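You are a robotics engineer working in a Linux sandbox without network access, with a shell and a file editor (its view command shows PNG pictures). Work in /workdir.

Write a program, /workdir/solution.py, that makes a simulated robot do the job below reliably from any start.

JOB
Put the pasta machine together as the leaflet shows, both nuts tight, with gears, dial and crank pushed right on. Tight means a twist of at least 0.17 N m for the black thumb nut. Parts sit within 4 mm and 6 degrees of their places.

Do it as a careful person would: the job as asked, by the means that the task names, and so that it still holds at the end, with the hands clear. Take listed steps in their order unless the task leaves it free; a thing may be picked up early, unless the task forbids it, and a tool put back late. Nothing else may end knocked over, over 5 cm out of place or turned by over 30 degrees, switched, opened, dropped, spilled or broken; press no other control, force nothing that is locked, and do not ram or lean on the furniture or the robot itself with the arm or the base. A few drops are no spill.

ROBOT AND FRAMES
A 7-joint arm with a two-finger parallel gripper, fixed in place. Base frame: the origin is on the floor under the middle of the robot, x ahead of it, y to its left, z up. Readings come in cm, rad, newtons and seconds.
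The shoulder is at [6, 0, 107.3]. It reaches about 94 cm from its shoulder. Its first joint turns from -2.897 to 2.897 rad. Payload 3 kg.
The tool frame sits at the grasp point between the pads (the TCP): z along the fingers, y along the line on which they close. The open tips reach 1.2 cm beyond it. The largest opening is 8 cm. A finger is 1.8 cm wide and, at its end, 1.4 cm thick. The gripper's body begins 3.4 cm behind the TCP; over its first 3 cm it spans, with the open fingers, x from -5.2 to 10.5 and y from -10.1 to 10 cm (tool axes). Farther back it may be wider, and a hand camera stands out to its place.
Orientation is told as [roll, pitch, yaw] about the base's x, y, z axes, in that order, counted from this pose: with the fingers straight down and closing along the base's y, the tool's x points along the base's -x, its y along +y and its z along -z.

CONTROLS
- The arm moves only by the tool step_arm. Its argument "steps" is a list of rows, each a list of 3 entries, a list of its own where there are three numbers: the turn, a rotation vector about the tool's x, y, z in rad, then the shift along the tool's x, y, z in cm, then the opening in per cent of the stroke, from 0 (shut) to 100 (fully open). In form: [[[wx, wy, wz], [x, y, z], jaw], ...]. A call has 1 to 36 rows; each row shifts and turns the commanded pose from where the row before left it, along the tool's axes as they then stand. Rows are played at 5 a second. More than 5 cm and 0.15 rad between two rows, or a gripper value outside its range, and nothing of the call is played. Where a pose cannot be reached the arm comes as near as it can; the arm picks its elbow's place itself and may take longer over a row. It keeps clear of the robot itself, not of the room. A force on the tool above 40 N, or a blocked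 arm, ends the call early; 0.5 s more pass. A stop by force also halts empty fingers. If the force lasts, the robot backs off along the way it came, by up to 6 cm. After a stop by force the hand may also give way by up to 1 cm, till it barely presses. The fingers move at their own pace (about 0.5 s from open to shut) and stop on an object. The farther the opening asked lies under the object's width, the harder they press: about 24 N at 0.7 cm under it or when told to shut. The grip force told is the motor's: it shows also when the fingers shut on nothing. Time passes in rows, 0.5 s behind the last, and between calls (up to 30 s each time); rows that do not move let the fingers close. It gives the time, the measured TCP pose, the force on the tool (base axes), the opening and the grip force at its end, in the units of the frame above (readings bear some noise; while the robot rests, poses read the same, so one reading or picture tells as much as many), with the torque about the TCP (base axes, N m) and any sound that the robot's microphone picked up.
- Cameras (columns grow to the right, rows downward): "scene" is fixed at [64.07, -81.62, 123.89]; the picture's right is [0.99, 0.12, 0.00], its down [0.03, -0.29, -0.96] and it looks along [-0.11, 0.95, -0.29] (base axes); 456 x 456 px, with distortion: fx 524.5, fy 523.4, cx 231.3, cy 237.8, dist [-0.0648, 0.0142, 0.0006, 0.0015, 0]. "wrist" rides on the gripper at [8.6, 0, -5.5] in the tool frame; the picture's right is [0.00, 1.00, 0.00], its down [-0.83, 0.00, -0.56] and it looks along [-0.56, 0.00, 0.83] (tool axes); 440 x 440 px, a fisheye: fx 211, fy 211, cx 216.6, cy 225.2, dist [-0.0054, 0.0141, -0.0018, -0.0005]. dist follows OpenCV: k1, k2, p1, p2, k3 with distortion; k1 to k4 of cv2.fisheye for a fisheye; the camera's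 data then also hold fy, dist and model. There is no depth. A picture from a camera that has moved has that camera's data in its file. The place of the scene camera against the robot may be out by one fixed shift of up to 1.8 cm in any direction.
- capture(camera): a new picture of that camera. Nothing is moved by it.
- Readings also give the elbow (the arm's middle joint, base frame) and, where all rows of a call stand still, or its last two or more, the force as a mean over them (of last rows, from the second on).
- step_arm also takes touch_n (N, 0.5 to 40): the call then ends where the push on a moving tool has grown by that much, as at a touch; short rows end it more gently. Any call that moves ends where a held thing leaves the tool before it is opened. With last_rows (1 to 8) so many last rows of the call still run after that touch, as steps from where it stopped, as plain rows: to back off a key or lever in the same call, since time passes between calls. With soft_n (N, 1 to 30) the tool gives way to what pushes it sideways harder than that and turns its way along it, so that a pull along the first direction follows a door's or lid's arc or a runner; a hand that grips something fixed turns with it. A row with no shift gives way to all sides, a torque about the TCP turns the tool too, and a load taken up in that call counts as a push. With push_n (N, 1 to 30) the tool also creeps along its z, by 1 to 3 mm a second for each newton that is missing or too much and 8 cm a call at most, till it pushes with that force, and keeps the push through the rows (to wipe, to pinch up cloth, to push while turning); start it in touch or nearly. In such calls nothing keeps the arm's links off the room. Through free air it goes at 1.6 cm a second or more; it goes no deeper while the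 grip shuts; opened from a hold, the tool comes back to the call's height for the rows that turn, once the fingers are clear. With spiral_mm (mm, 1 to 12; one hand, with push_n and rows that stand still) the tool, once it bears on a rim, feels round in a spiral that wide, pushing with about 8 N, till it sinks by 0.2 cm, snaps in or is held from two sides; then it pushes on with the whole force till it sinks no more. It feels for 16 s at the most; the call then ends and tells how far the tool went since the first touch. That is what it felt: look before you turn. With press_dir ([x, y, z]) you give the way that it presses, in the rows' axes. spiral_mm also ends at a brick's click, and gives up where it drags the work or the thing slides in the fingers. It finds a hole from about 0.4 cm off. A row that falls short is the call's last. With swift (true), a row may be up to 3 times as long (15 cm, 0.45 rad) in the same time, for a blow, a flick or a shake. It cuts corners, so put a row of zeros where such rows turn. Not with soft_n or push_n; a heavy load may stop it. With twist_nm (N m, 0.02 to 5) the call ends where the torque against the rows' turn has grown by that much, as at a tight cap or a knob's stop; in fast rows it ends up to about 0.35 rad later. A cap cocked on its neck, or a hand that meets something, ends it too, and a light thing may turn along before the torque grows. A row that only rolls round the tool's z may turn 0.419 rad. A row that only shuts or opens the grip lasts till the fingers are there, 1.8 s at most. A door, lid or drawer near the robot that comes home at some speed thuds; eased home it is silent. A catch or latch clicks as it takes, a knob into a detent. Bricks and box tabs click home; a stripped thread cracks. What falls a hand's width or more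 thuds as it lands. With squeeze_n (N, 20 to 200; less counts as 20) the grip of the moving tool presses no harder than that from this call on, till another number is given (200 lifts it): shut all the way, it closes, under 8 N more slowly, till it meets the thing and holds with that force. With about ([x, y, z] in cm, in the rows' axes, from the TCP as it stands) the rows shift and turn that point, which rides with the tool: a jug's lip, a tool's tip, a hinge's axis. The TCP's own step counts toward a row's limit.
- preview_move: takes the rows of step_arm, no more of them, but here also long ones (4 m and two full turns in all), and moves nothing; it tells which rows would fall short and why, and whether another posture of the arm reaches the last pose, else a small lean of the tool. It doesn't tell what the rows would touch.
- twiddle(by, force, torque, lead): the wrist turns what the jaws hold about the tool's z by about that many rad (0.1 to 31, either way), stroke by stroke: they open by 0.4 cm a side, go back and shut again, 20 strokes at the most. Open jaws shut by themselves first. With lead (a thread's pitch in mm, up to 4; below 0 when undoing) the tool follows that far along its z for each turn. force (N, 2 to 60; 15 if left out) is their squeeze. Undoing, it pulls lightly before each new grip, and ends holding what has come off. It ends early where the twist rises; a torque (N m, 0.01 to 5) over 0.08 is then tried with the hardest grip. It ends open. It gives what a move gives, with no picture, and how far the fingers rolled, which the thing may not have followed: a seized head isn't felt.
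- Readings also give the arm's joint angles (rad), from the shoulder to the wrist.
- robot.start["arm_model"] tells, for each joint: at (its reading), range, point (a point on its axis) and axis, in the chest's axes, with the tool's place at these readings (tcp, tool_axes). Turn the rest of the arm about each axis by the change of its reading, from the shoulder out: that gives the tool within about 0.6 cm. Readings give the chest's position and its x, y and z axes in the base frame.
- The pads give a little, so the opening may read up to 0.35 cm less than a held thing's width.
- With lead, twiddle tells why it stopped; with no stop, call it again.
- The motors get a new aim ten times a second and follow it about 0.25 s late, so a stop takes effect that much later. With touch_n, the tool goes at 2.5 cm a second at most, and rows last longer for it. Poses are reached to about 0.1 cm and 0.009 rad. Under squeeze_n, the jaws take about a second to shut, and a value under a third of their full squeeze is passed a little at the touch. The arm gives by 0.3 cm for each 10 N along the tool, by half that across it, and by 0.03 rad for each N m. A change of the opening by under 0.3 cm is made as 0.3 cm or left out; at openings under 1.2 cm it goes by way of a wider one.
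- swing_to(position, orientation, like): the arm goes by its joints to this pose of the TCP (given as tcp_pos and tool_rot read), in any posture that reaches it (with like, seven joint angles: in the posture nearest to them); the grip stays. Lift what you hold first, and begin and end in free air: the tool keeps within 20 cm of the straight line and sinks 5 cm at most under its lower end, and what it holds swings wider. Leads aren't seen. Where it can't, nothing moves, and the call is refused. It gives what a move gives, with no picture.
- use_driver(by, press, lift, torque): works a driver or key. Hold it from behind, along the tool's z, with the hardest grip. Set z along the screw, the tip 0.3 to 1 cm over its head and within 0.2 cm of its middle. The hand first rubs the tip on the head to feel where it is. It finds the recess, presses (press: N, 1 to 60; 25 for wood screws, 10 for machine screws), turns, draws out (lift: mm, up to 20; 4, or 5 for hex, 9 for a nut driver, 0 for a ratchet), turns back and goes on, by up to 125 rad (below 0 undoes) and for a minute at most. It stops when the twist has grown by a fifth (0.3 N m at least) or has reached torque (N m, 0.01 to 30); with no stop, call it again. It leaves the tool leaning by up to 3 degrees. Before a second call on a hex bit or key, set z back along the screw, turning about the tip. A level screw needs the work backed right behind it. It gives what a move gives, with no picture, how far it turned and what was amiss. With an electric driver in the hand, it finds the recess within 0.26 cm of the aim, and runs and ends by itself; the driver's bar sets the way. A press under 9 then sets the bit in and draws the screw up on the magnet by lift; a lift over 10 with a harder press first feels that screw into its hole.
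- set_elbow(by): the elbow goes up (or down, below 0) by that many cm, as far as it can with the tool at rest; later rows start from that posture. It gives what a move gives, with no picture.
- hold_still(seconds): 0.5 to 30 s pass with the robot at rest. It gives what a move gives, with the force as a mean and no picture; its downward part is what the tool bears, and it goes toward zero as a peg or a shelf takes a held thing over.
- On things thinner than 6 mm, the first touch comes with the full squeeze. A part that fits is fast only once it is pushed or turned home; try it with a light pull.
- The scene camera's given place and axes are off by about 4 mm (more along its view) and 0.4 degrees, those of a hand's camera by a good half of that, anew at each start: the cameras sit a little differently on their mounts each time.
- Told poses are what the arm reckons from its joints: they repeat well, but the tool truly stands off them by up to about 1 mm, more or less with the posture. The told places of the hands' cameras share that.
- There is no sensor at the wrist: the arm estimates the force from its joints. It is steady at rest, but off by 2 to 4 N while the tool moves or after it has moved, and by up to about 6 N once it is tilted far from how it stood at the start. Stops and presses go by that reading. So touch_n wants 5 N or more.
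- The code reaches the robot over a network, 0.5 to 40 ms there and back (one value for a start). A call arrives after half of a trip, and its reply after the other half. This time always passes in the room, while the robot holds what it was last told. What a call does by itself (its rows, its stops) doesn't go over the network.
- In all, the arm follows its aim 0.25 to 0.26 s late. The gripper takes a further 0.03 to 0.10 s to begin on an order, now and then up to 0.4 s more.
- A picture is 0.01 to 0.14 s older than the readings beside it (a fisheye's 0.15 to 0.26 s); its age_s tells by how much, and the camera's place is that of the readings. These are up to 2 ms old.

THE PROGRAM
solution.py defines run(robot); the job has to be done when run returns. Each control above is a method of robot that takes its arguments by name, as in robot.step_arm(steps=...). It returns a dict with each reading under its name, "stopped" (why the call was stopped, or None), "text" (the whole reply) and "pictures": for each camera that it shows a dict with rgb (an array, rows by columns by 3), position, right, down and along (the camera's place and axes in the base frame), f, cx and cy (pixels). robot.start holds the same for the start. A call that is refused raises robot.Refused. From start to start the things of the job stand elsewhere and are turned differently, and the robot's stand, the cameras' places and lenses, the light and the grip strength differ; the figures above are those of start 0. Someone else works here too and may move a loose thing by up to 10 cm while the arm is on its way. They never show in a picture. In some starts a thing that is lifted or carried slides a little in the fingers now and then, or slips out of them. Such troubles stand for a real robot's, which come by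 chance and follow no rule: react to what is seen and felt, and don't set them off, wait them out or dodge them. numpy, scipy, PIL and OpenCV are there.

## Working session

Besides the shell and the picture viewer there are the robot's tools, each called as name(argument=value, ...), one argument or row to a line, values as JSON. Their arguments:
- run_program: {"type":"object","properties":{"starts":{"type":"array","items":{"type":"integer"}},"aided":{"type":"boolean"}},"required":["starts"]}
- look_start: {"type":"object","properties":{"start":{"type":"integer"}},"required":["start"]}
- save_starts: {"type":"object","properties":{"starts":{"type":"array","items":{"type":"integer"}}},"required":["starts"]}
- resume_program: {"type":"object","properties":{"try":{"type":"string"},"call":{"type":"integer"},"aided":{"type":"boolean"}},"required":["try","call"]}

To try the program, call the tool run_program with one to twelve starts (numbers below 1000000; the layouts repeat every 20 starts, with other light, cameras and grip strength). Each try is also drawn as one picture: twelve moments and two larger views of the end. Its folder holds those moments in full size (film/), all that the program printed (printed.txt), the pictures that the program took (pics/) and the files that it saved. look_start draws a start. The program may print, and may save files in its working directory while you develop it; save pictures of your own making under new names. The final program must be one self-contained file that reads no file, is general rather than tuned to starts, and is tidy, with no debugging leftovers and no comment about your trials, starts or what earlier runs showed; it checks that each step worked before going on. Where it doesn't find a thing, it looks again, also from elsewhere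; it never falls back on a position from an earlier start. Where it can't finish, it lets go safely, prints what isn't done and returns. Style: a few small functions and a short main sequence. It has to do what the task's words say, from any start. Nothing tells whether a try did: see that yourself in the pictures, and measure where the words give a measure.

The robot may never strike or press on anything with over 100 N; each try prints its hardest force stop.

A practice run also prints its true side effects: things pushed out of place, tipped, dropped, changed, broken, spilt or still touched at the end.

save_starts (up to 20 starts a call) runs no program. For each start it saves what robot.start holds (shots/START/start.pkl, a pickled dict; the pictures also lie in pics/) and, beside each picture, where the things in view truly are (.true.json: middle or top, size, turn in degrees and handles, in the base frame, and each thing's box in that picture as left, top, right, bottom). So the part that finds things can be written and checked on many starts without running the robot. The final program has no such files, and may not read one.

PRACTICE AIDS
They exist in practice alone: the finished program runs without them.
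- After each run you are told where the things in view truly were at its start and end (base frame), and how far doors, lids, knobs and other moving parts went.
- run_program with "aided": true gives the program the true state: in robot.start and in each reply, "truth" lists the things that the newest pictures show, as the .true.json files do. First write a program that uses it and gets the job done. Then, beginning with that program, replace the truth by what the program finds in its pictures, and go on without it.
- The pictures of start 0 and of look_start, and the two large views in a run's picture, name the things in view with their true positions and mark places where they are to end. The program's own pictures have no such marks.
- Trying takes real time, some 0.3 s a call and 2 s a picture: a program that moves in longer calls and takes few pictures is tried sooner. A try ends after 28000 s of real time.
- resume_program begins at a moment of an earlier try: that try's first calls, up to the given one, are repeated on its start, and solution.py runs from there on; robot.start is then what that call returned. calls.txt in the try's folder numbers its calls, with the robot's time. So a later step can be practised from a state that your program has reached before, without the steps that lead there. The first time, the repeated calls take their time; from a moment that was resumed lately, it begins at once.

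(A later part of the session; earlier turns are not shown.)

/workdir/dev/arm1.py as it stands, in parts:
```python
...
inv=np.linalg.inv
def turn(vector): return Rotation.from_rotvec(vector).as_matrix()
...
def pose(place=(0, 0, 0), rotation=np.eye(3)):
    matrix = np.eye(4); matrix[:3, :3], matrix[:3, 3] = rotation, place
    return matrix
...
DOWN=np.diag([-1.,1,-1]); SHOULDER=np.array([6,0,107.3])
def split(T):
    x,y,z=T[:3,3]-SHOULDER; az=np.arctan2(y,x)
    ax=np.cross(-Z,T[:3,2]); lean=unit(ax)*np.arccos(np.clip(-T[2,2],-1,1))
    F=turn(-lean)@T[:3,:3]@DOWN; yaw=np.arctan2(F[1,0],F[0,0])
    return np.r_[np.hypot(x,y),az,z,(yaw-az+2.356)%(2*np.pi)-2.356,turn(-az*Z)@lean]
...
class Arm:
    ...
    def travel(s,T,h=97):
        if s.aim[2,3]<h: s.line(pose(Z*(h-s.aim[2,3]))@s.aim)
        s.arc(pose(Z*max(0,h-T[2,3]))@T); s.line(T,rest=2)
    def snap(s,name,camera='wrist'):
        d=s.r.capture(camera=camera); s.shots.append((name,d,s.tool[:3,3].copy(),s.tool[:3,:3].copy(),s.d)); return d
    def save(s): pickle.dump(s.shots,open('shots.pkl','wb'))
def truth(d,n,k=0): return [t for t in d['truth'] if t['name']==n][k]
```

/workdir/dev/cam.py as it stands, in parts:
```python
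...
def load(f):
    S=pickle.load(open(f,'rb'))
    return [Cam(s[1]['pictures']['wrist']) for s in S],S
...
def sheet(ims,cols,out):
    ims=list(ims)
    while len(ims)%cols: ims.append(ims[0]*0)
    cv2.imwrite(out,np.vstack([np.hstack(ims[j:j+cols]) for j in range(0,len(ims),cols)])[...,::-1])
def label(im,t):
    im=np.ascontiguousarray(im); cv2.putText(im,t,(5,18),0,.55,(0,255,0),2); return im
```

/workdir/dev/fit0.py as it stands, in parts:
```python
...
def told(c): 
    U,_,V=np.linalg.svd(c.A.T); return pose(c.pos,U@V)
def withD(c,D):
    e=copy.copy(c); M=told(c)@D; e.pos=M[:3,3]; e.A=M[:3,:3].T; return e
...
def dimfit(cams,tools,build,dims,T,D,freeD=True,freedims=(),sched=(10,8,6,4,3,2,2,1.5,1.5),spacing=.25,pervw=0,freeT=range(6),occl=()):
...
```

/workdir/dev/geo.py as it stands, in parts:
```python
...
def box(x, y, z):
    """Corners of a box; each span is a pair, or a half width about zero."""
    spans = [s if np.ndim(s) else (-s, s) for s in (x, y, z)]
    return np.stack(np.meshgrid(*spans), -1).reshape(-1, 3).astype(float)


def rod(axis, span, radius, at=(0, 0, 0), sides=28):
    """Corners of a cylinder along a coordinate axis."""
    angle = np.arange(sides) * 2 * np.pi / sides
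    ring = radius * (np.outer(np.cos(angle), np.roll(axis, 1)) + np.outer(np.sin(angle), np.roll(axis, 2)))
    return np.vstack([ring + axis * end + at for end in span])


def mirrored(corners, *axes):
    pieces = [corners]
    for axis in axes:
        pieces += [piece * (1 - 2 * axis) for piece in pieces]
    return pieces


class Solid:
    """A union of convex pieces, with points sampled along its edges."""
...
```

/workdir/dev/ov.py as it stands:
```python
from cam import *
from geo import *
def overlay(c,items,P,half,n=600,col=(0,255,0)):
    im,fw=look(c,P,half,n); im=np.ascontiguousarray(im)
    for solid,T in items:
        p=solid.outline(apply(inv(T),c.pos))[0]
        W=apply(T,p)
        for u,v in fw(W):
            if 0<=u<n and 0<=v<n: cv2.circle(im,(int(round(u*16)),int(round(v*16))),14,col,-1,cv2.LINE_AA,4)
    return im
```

View /workdir/v/a.png

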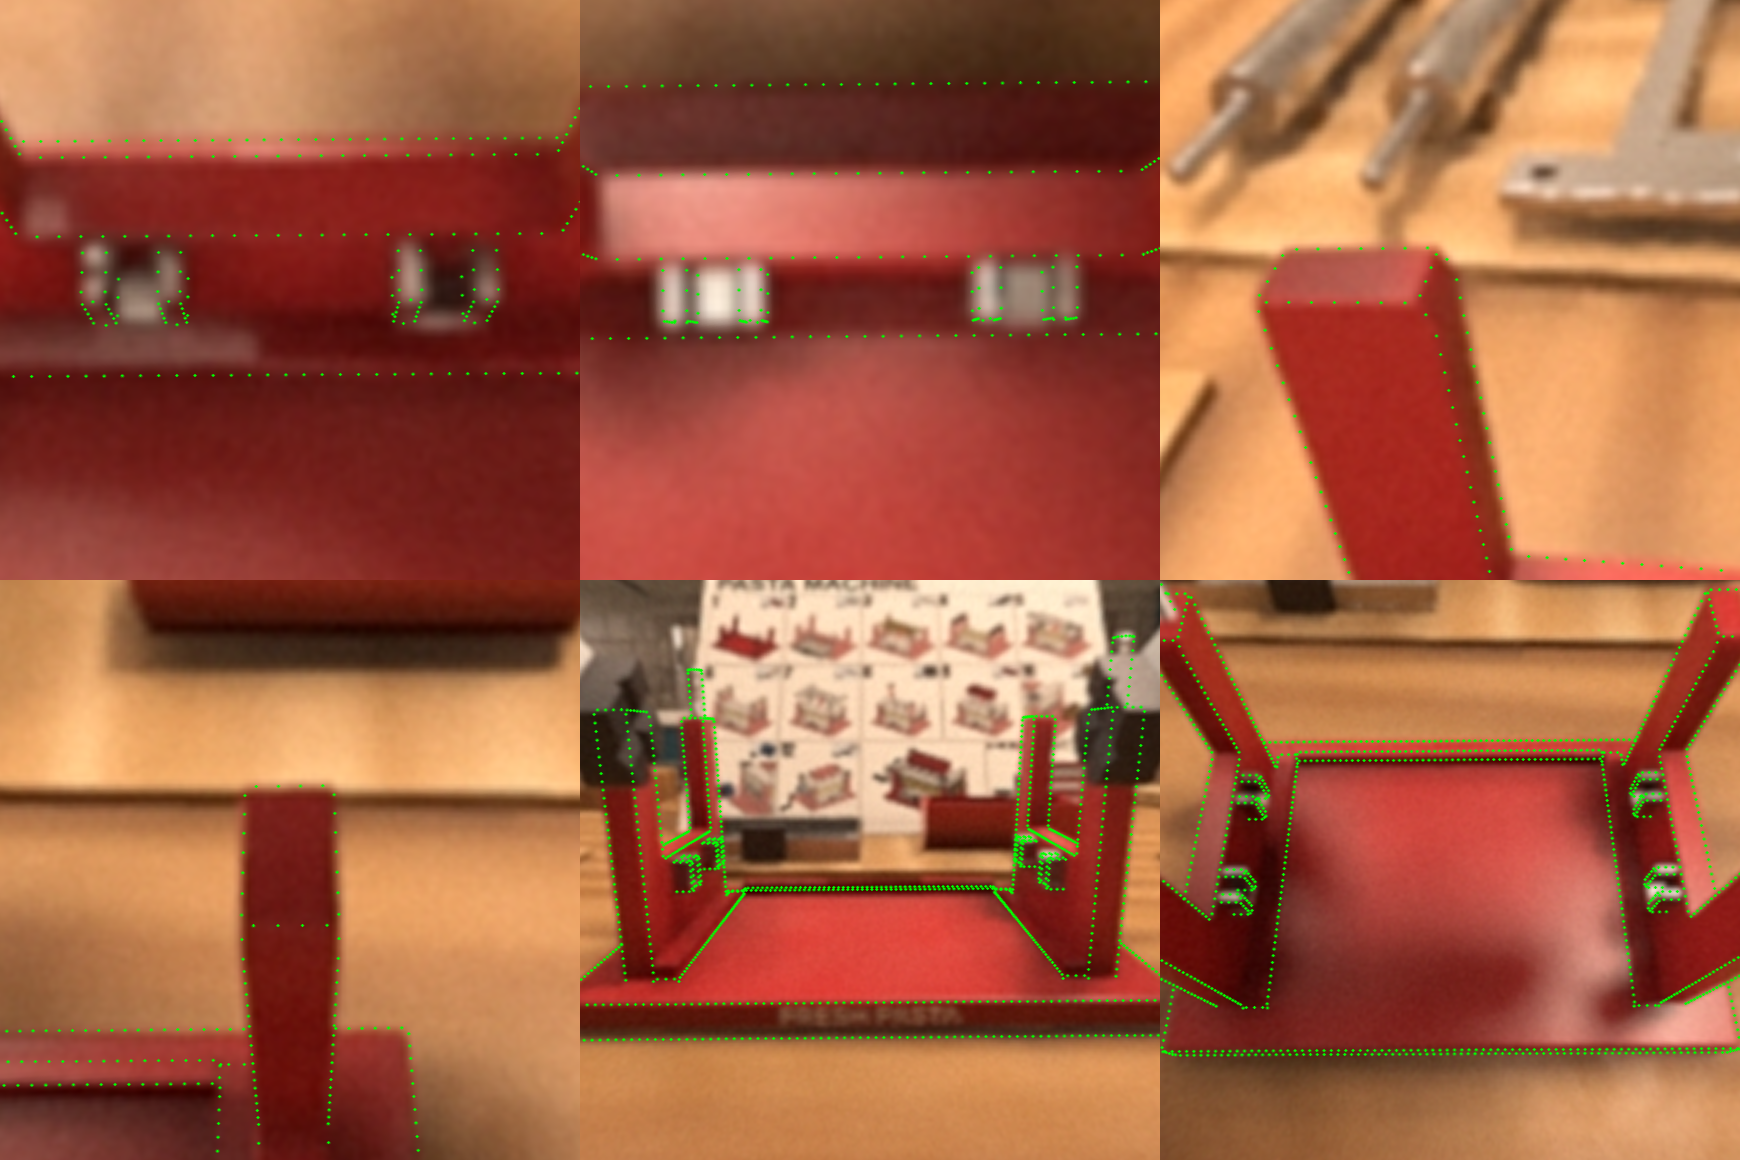

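```bash
cd /workdir/dev; python3 -c "
from fit0 import *
np.set_printoptions(suppress=True,precision=3,linewidth=150)
for f in ('008_start17','005_start14'):
  C,S=load(f'../runs/{f}/shots.pkl')
  A=[];b=[]
  for c,s in zip(C,S):
    T=pose(s[2],s[3]); A.append(np.hstack([s[3],np.eye(3)])); b.append(c.pos-s[2])
  x=np.linalg.lstsq(np.vstack(A),np.concatenate(b),rcond=None)[0]; r=(np.vstack(A)@x-np.concatenate(b)).reshape(-1,3)
  print(x,r.std(0))
  if f[2]=='8': print(r[:23].T)
for i in range(8):
  d=pickle.load(open(f'../shots/{i}/start.pkl','rb')); T=pose(d['tcp_pos'],Rotation.from_euler('xyz',d['tool_rot']).as_matrix()@np.diag([-1,1,-1])); w=d['pictures']['wrist']
  print((inv(T)@told(Cam(w)))[:3,3],w['cx'],w['cy'],w['dist'],d['arm_model']['tcp'],d['tcp_pos'])
"
```

```text
[ 8.567 -0.006 -5.44   0.04  -0.058  0.069] [0.015 0.02  0.017]
[[ 0.022 -0.001  0.024 -0.02   0.015  0.019  0.     0.002  0.007  0.016 -0.012  0.006 -0.001 -0.034  0.001 -0.012 -0.006  0.017  0.007 -0.023  0.002
  -0.002 -0.026]
 [ 0.017 -0.009 -0.025 -0.011 -0.033  0.017 -0.026  0.029 -0.013 -0.02   0.042  0.028 -0.015  0.012 -0.005 -0.007 -0.01   0.002  0.032 -0.01   0.007
  -0.    -0.002]
 [-0.012 -0.015  0.021  0.008  0.015 -0.029  0.011  0.015 -0.009  0.008 -0.01   0.01   0.012  0.025 -0.013 -0.007 -0.037  0.001 -0.009 -0.007  0.035
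  -0.002 -0.009]]
[ 8.566  0.008 -5.448  0.028  0.052  0.07 ] [0.019 0.025 0.029]
[ 8.539 -0.05  -5.497] 216.6 225.2 [-0.005  0.014 -0.002 -0.001] [37.57, 12.25, -4.2] [37.57, 12.25, 103.11]
[ 8.61 -0.05 -5.53] 216.6 225.2 [-0.005  0.014 -0.002 -0.001] [35.09, -33.78, -6.06] [35.08, -33.78, 101.24]
[ 8.5  -0.01 -5.5 ] 216.6 225.2 [-0.005  0.014 -0.002 -0.001] [47.51, 9.89, -4.3] [47.52, 9.9, 103.0]
[ 8.53  0.08 -5.5 ] 216.6 225.2 [-0.005  0.014 -0.002 -0.001] [39.61, 28.03, -5.4] [39.6, 28.03, 101.9]
[ 8.589  0.02  -5.517] 216.6 225.2 [-0.005  0.014 -0.002 -0.001] [43.58, 30.2, -1.95] [43.57, 30.19, 105.35]
[ 8.65  0.02 -5.5 ] 216.6 225.2 [-0.005  0.014 -0.002 -0.001] [42.35, 23.69, -3.14] [42.36, 23.69, 104.15]
[ 8.6  -0.06 -5.51] 216.6 225.2 [-0.005  0.014 -0.002 -0.001] [18.16, 34.33, -4.58] [18.17, 34.33, 102.72]
[ 8.53 -0.07 -5.51] 216.6 225.2 [-0.005  0.014 -0.002 -0.001] [28.89, 34.87, -5.98] [28.89, 34.87, 101.31]
```

```bash
cd /workdir/dev
cat > f3.py <<'EOF'
from fit0 import *
np.set_printoptions(suppress=True,precision=3,linewidth=150)
def frame(d):
    P=[box(9.98,6.48,(0,1.2))]+mirrored(box((7.32,8.28),4.97,(1.2,5.07)),X)
    P+=mirrored(np.vstack([box((7.32,8.28),(3.07,4.97),(5.07,9.78)),box((7.32,8.28),(3.2,4.97),(9.78,10.09))]),X,Y)
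    return P+[rod(Z,(10.09,12.18),.3,(s*7.8,-s*4.1,0),16) for s in(1,-1)]
C,S=load('../runs/004_start14/shots.pkl'); idx=[15,16,17,19,20]
cams=[C[i] for i in idx]; tools=[pose(S[i][2],S[i][3]) for i in idx]
_,T,D=dimfit(cams,tools,frame,{},pose([44,-.6,74.57],turn(Z*np.radians(-101))),np.eye(4),freeT=(0,1,3,4,5),sched=(12,10,8,6,4,3,2,2))
C,S=load('../runs/005_start14/shots.pkl')
ims=[]
def do(name,idx,build,d,c,yaw,half,fixed=(),show=2,R=np.eye(3),sp=.15,sched=(6,5,4,4,3,3,2,2,2)):
    print('==',name)
    cams=[C[i] for i in idx]; tools=[pose(S[i][2],S[i][3]) for i in idx]
    T=pose(c,turn(Z*np.radians(yaw))@R)
    _,T,_=dimfit(cams,tools,build,d,T,D,False,spacing=sp,sched=(8,6))
    d,T,_=dimfit(cams,tools,build,d,T,D,False,[k for k in d if k not in fixed],spacing=sp,sched=sched)
    for cam in cams[:show]: ims.append(label(overlay(withD(cam,D),[(Solid(build(d),sp),T)],T[:3,3],half,440),name))
def bearing(d): return [box(d['t'],d['l'],(-d['h'],d['h2']))]+mirrored(box((d['f0'],d['f1']),(d['f2'],d['f3']),(-d['fh'],d['fh'])),X,Y)
do('upper',[23,24,25],bearing,dict(t=.55,l=3,h=1.25,h2=1.25,f0=.55,f1=.85,f2=2.7,f3=3.6,fh=1.25),[48.5,25.7,76.55],-90,5,('h',))
def lower(d): return [box(d['t'],d['l'],(-d['h'],d['n'])),box(d['t'],d['n0'],(d['n'],d['h2']))]+mirrored(box(d['t'],(d['n1'],d['l']),(d['n'],d['h2'])),Y)+mirrored(box((d['f0'],d['f1']),(d['f2'],d['f3']),(-d['h'],d['fh'])),X,Y)
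do('lower',[32,35,33,34],lower,dict(t=.55,l=3,h=1.25,h2=1.25,f0=.55,f1=.85,f2=2.7,f3=3.6,fh=1.25,n=.85,n0=.85,n1=1.85),[31.6,17.6,76.5],132,5,('h',),R=turn(X*-.24))
def gear(d): return [rod(X,(-d['l'],d['m']),d['r']),rod(X,(d['m'],d['l']),d['h']),rod(X,(-d['l']-.03,d['l']+.03),d['b'])]
do('gear',[0,2,1,3],gear,dict(l=1.1,m=.1,r=1.25,h=.7,b=.42),[39.8,-28.2,76.95],-98,2.5,sp=.1)
def roller(d): return [rod(X,(-d['l'],d['l']),d['r']),rod(X,(-d['e'],d['e']),d['s']),rod(X,(-d['c'],d['c']),d['cr'])]
do('roller',[12,9,7,8,10,11],roller,dict(l=6.9,r=1.25,e=11,s=.4,c=7.1,cr=.55),[56.6,-37.1,76.95],-93,12)
def cover(d): return mirrored(box((d['x0'],d['x1']),d['y'],.3),X)+mirrored(box(d['x0'],(d['y0'],d['y1']),.3),Y)+mirrored(box((d['x2'],d['x0']),d['y0'],.3),X)+[rod(Z,(-.3,.33),d['r'],(s*d['hx'],-s*d['hy'],0),16) for s in (1,-1)]
do('cover',[13,14,15,16,12],cover,dict(x0=6.8,x1=8.8,y=5.1,y0=1.2,y1=2.5,x2=5.6,r=.42,hx=7.8,hy=4.1),[48.3,-34.4,76.45],-95,11)
def hopper(d):
    side=np.vstack([box(d['x'],(d['y']-d['w'],d['y']),(d['z1'],d['z']))])
    return mirrored(side,Y)+mirrored(box((d['x']-d['w'],d['x']),d['y']-d['w'],(d['z1'],d['z'])),X)+[np.vstack([box(d['x'],d['y'],(d['z1'],d['z1']-.01)),box(d['x'],d['y2'],(d['z2'],d['z2']+.01))]),box(d['x'],d['y3'],(-d['z'],d['z2']))]
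do('hopper',[19,18,17],hopper,dict(x=5.5,y=2.4,w=.25,z=1.9,z1=.6,y2=1.4,z2=-1.2,y3=1.1),[66.3,-13,77.25],88,7,('z',))
def catcher(d): return mirrored(box(d['x'],(d['y']-.15,d['y']),(0,d['z'])),Y)+mirrored(box((d['x']-.15,d['x']),d['y']-.15,(0,d['z'])),X)+[box(d['x'],d['y'],(0,.15)),box(d['hx'],(-d['hy'],-d['y']),(d['h0'],d['h1']))]
do('catcher',[20,21],catcher,dict(x=6.4,y=5,z=1.8,hx=1.5,hy=5.6,h0=.2,h1=2.6),[63.8,5.5,75.35],-90,9)
def dial(d): return [rod(X,(-1.1,d['l']),d['r']),rod(X,(-d['l'],-1.1),d['r2']),rod(X,(0,d['l']+.03),d['b'])]
do('dial',[29,30,31],dial,dict(l=1.4,r=1.55,r2=1.45,b=.5),[35.8,32.3,77.25],-96,3,sp=.1)
def crank(d): return [rod(X,(d['a0'],3.9),d['r']),box((d['a0'],d['a1']),(0,d['ay']),d['az']),rod(X,(d['e'],d['a0']),d['hr'],(0,d['hy'],0))]
do('crank',[26,27,28],crank,dict(a0=0,a1=.5,r=.8,ay=5.2,az=.6,e=-3.9,hr=.75,hy=4.9),[42.8,34.2,76.95],-91,7,sp=.1)
sheet(ims[:8],4,'../v/a.png');sheet(ims[8:],5,'../v/b.png')
pickle.dump(D,open('D14.pkl','wb'))
EOF
python3 f3.py | awk '/^==/{print;n=0;next}{n++; if(n>3)print}'
```

```text
== upper
rms [0.29 0.31 0.27] meanw 0.67
{'t': 0.56, 'l': 3.01, 'h': 1.25, 'h2': 1.17, 'f0': 0.55, 'f1': 0.83, 'f2': 2.72, 'f3': 3.59, 'fh': 1.18}
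T [48.58 25.79 76.77] [ -0.15   0.49 -90.16] D [ 0.205 -0.258 -0.121] [ 0.001  0.004 -0.004]
== lower
rms [0.44 0.57 0.36 0.31] meanw 0.44
{'t': 0.53, 'l': 3.02, 'h': 1.25, 'h2': 1.23, 'f0': 0.59, 'f1': 0.81, 'f2': 2.73, 'f3': 3.59, 'fh': 1.26, 'n': 0.82, 'n0': 0.83, 'n1': 1.85}
T [31.7  17.64 76.59] [-10.37   9.27 131.77] D [ 0.205 -0.258 -0.121] [ 0.001  0.004 -0.004]
== gear
rms [0.52 0.51 0.43 0.42] meanw 0.36
{'l': 1.1, 'm': 0.1, 'r': 1.29, 'h': 0.73, 'b': 0.43}
T [ 39.88 -28.23  77.09] [ 10.06   0.25 -97.73] D [ 0.205 -0.258 -0.121] [ 0.001  0.004 -0.004]
== roller
rms [0.39 0.43 0.4  0.36 0.46 0.42] meanw 0.44
{'l': 6.81, 'r': 1.22, 'e': 11.01, 's': 0.3, 'c': 7.02, 'cr': 0.43}
T [ 56.7  -37.08  77.13] [  7.77   0.04 -94.74] D [ 0.205 -0.258 -0.121] [ 0.001  0.004 -0.004]
== cover
rms [0.39 0.37 0.37 0.32 0.32] meanw 0.6
{'x0': 6.82, 'x1': 8.8, 'y': 5.08, 'y0': 1.3, 'y1': 2.58, 'x2': 5.57, 'r': 0.38, 'hx': 7.79, 'hy': 4.1}
T [ 48.43 -34.35  76.56] [  0.12   0.03 -94.91] D [ 0.205 -0.258 -0.121] [ 0.001  0.004 -0.004]
== hopper
rms [0.4  0.32 0.46] meanw 0.56
{'x': 5.51, 'y': 2.39, 'w': 0.28, 'z': 1.9, 'z1': 0.19, 'y2': 1.38, 'z2': -1.24, 'y3': 0.92}
T [ 66.39 -12.93  77.37] [ 0.37 -0.13 87.88] D [ 0.205 -0.258 -0.121] [ 0.001  0.004 -0.004]
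== catcher
rms [0.36 0.46] meanw 0.48
{'x': 6.38, 'y': 4.97, 'z': 1.49, 'hx': 1.45, 'hy': 5.65, 'h0': 0.35, 'h1': 2.33}
T [63.99  5.58 75.5 ] [  0.42   0.1  -90.01] D [ 0.205 -0.258 -0.121] [ 0.001  0.004 -0.004]
== dial
rms [0.39 0.5  0.39] meanw 0.46
{'l': 1.39, 'r': 1.66, 'r2': 1.56, 'b': 0.56}
T [35.86 32.47 77.33] [  2.91   2.07 -90.76] D [ 0.205 -0.258 -0.121] [ 0.001  0.004 -0.004]
== crank
rms [0.39 0.37 0.39] meanw 0.53
{'a0': 0.12, 'a1': 0.62, 'r': 0.8, 'ay': 4.96, 'az': 0.57, 'e': -3.83, 'hr': 0.77, 'hy': 4.84}
T [42.9  34.38 77.05] [  0.36  -0.51 -91.  ] D [ 0.205 -0.258 -0.121] [ 0.001  0.004 -0.004]
```

View /workdir/v/a.png

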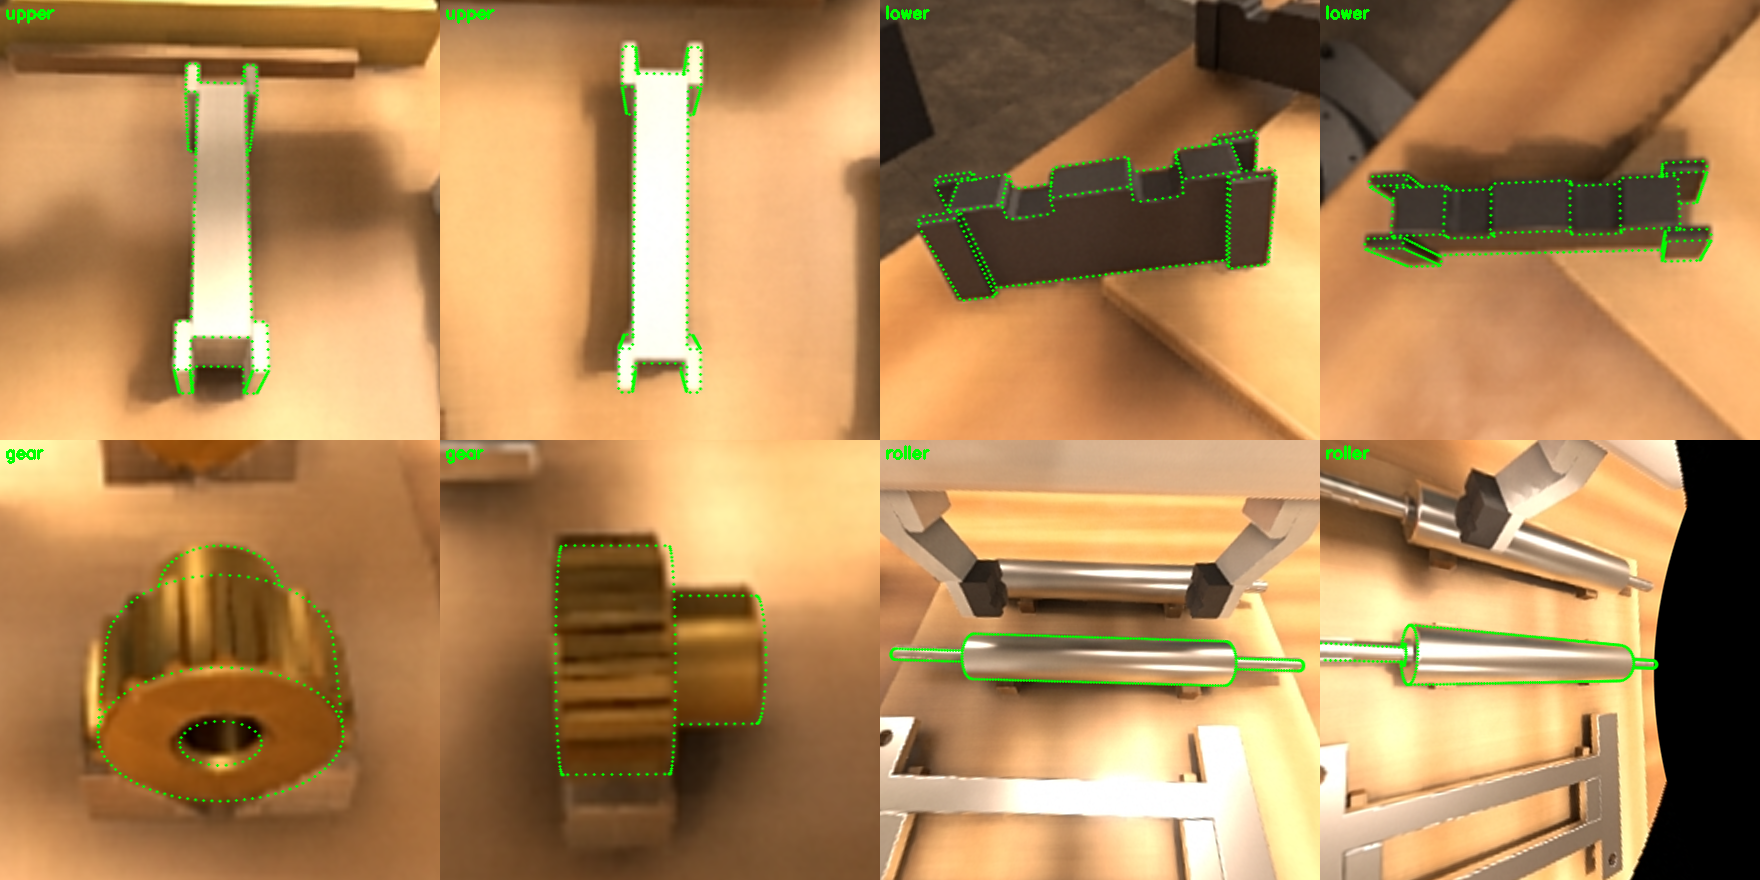

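View /workdir/v/b.png

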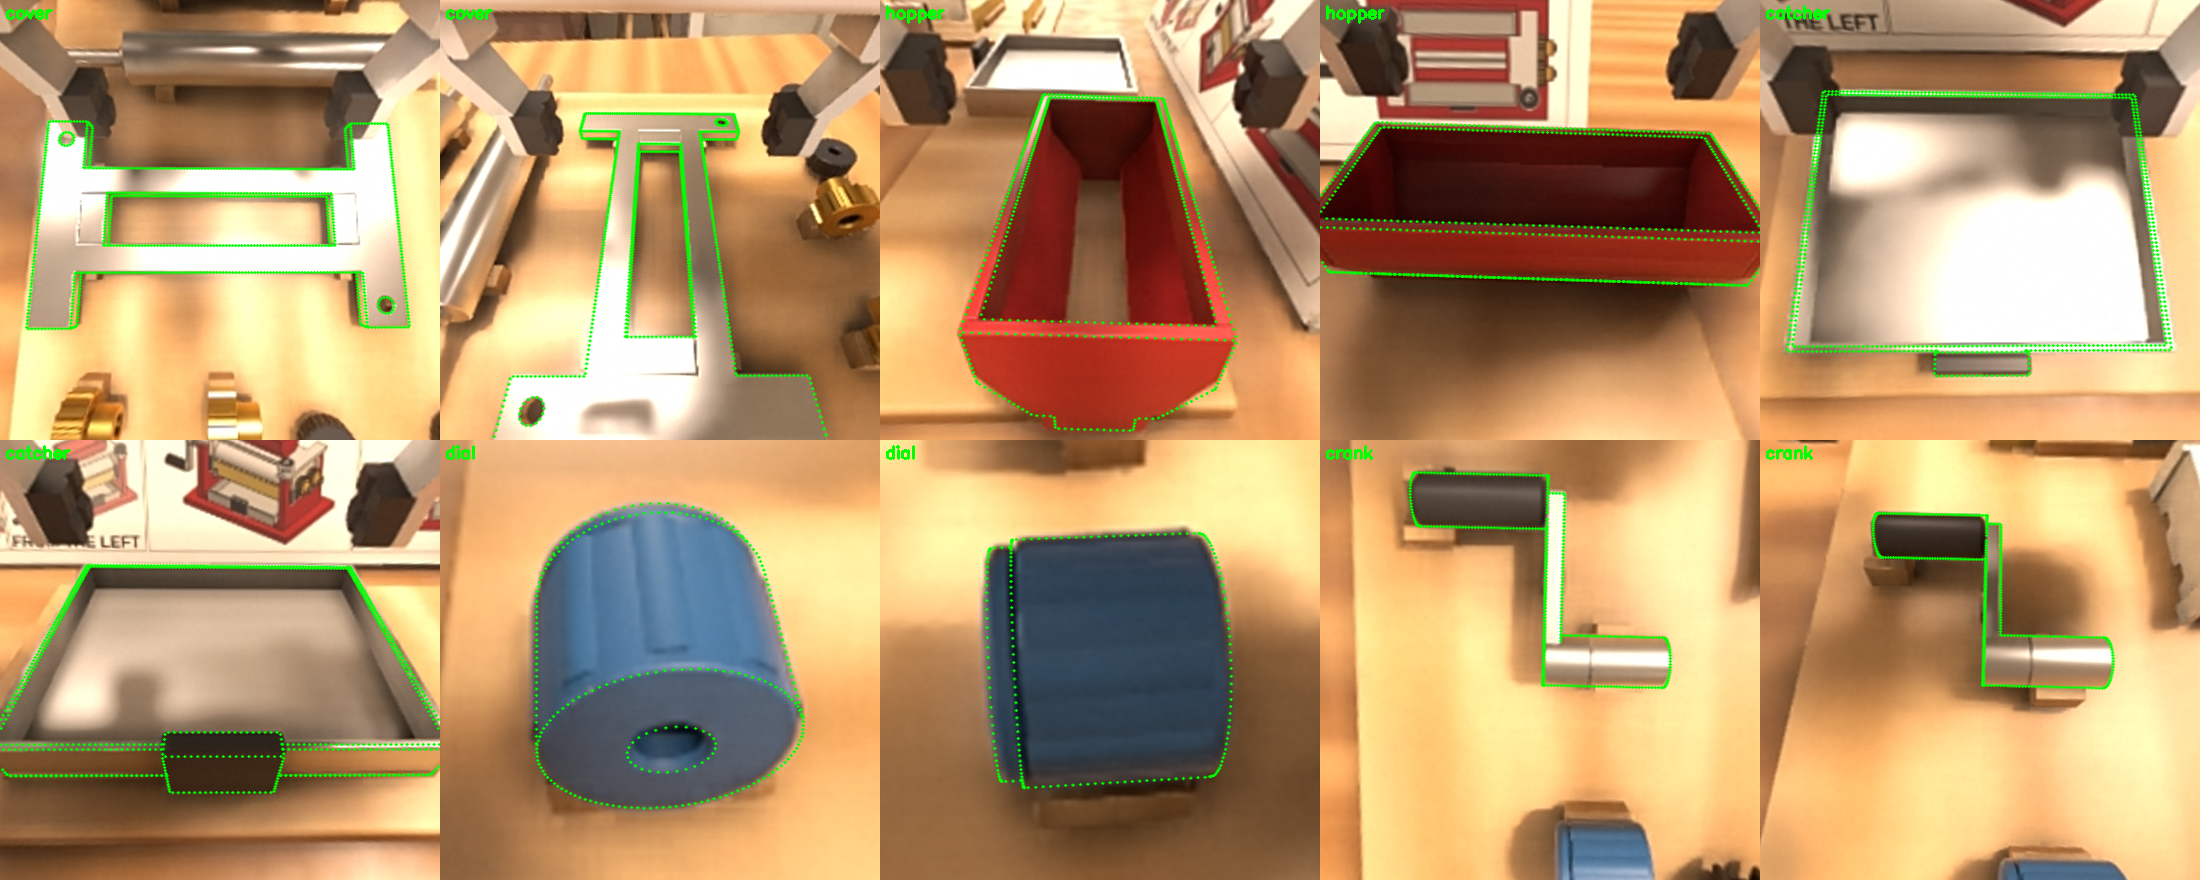

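```bash
cd /workdir
cat dev/arm1.py > solution.py; cat >> solution.py <<'EOF'
def run(robot):
    a=Arm(robot); f=truth(robot.start,'pasta machine frame')
    F=pose(np.array(f['centre'])-6.1*Z,turn(Z*np.radians(f['yaw'])))
    def view(name,P,yaw,elev,dist,pitch=0,roll=0,zmin=88):
        yaw,elev=np.radians([yaw,elev])
        cam=np.array(P)+turn(yaw*Z)@np.array([-np.cos(elev),0,np.sin(elev)])*dist
        R=turn(yaw*Z)@turn(pitch*Y)@turn(roll*X)@DOWN
        T=F@pose(cam-R@[8.6,0,-5.5],R)
        if not -1.95<split(T)[3]<3.45: return
        a.travel(T,96); a.snap(name)
    view('first',[0,0,5],90,65,28)
    view('cal',[0,0,5],0,80,20,pitch=.35)
    view('cal',[0,0,5],90,42,22,pitch=-.45)
    view('cal',[0,0,5],180,80,20,pitch=.35)
    for x,y in ((-38,-8),(-30,4),(-22,-10),(-8,4),(8,4),(22,-8),(34,0)):
        view('survey',[x,y,0],90,90,28)
    a.shots.append(('start',robot.start,None,None,None))
    a.save()
EOF
```

```text
(no output)
```

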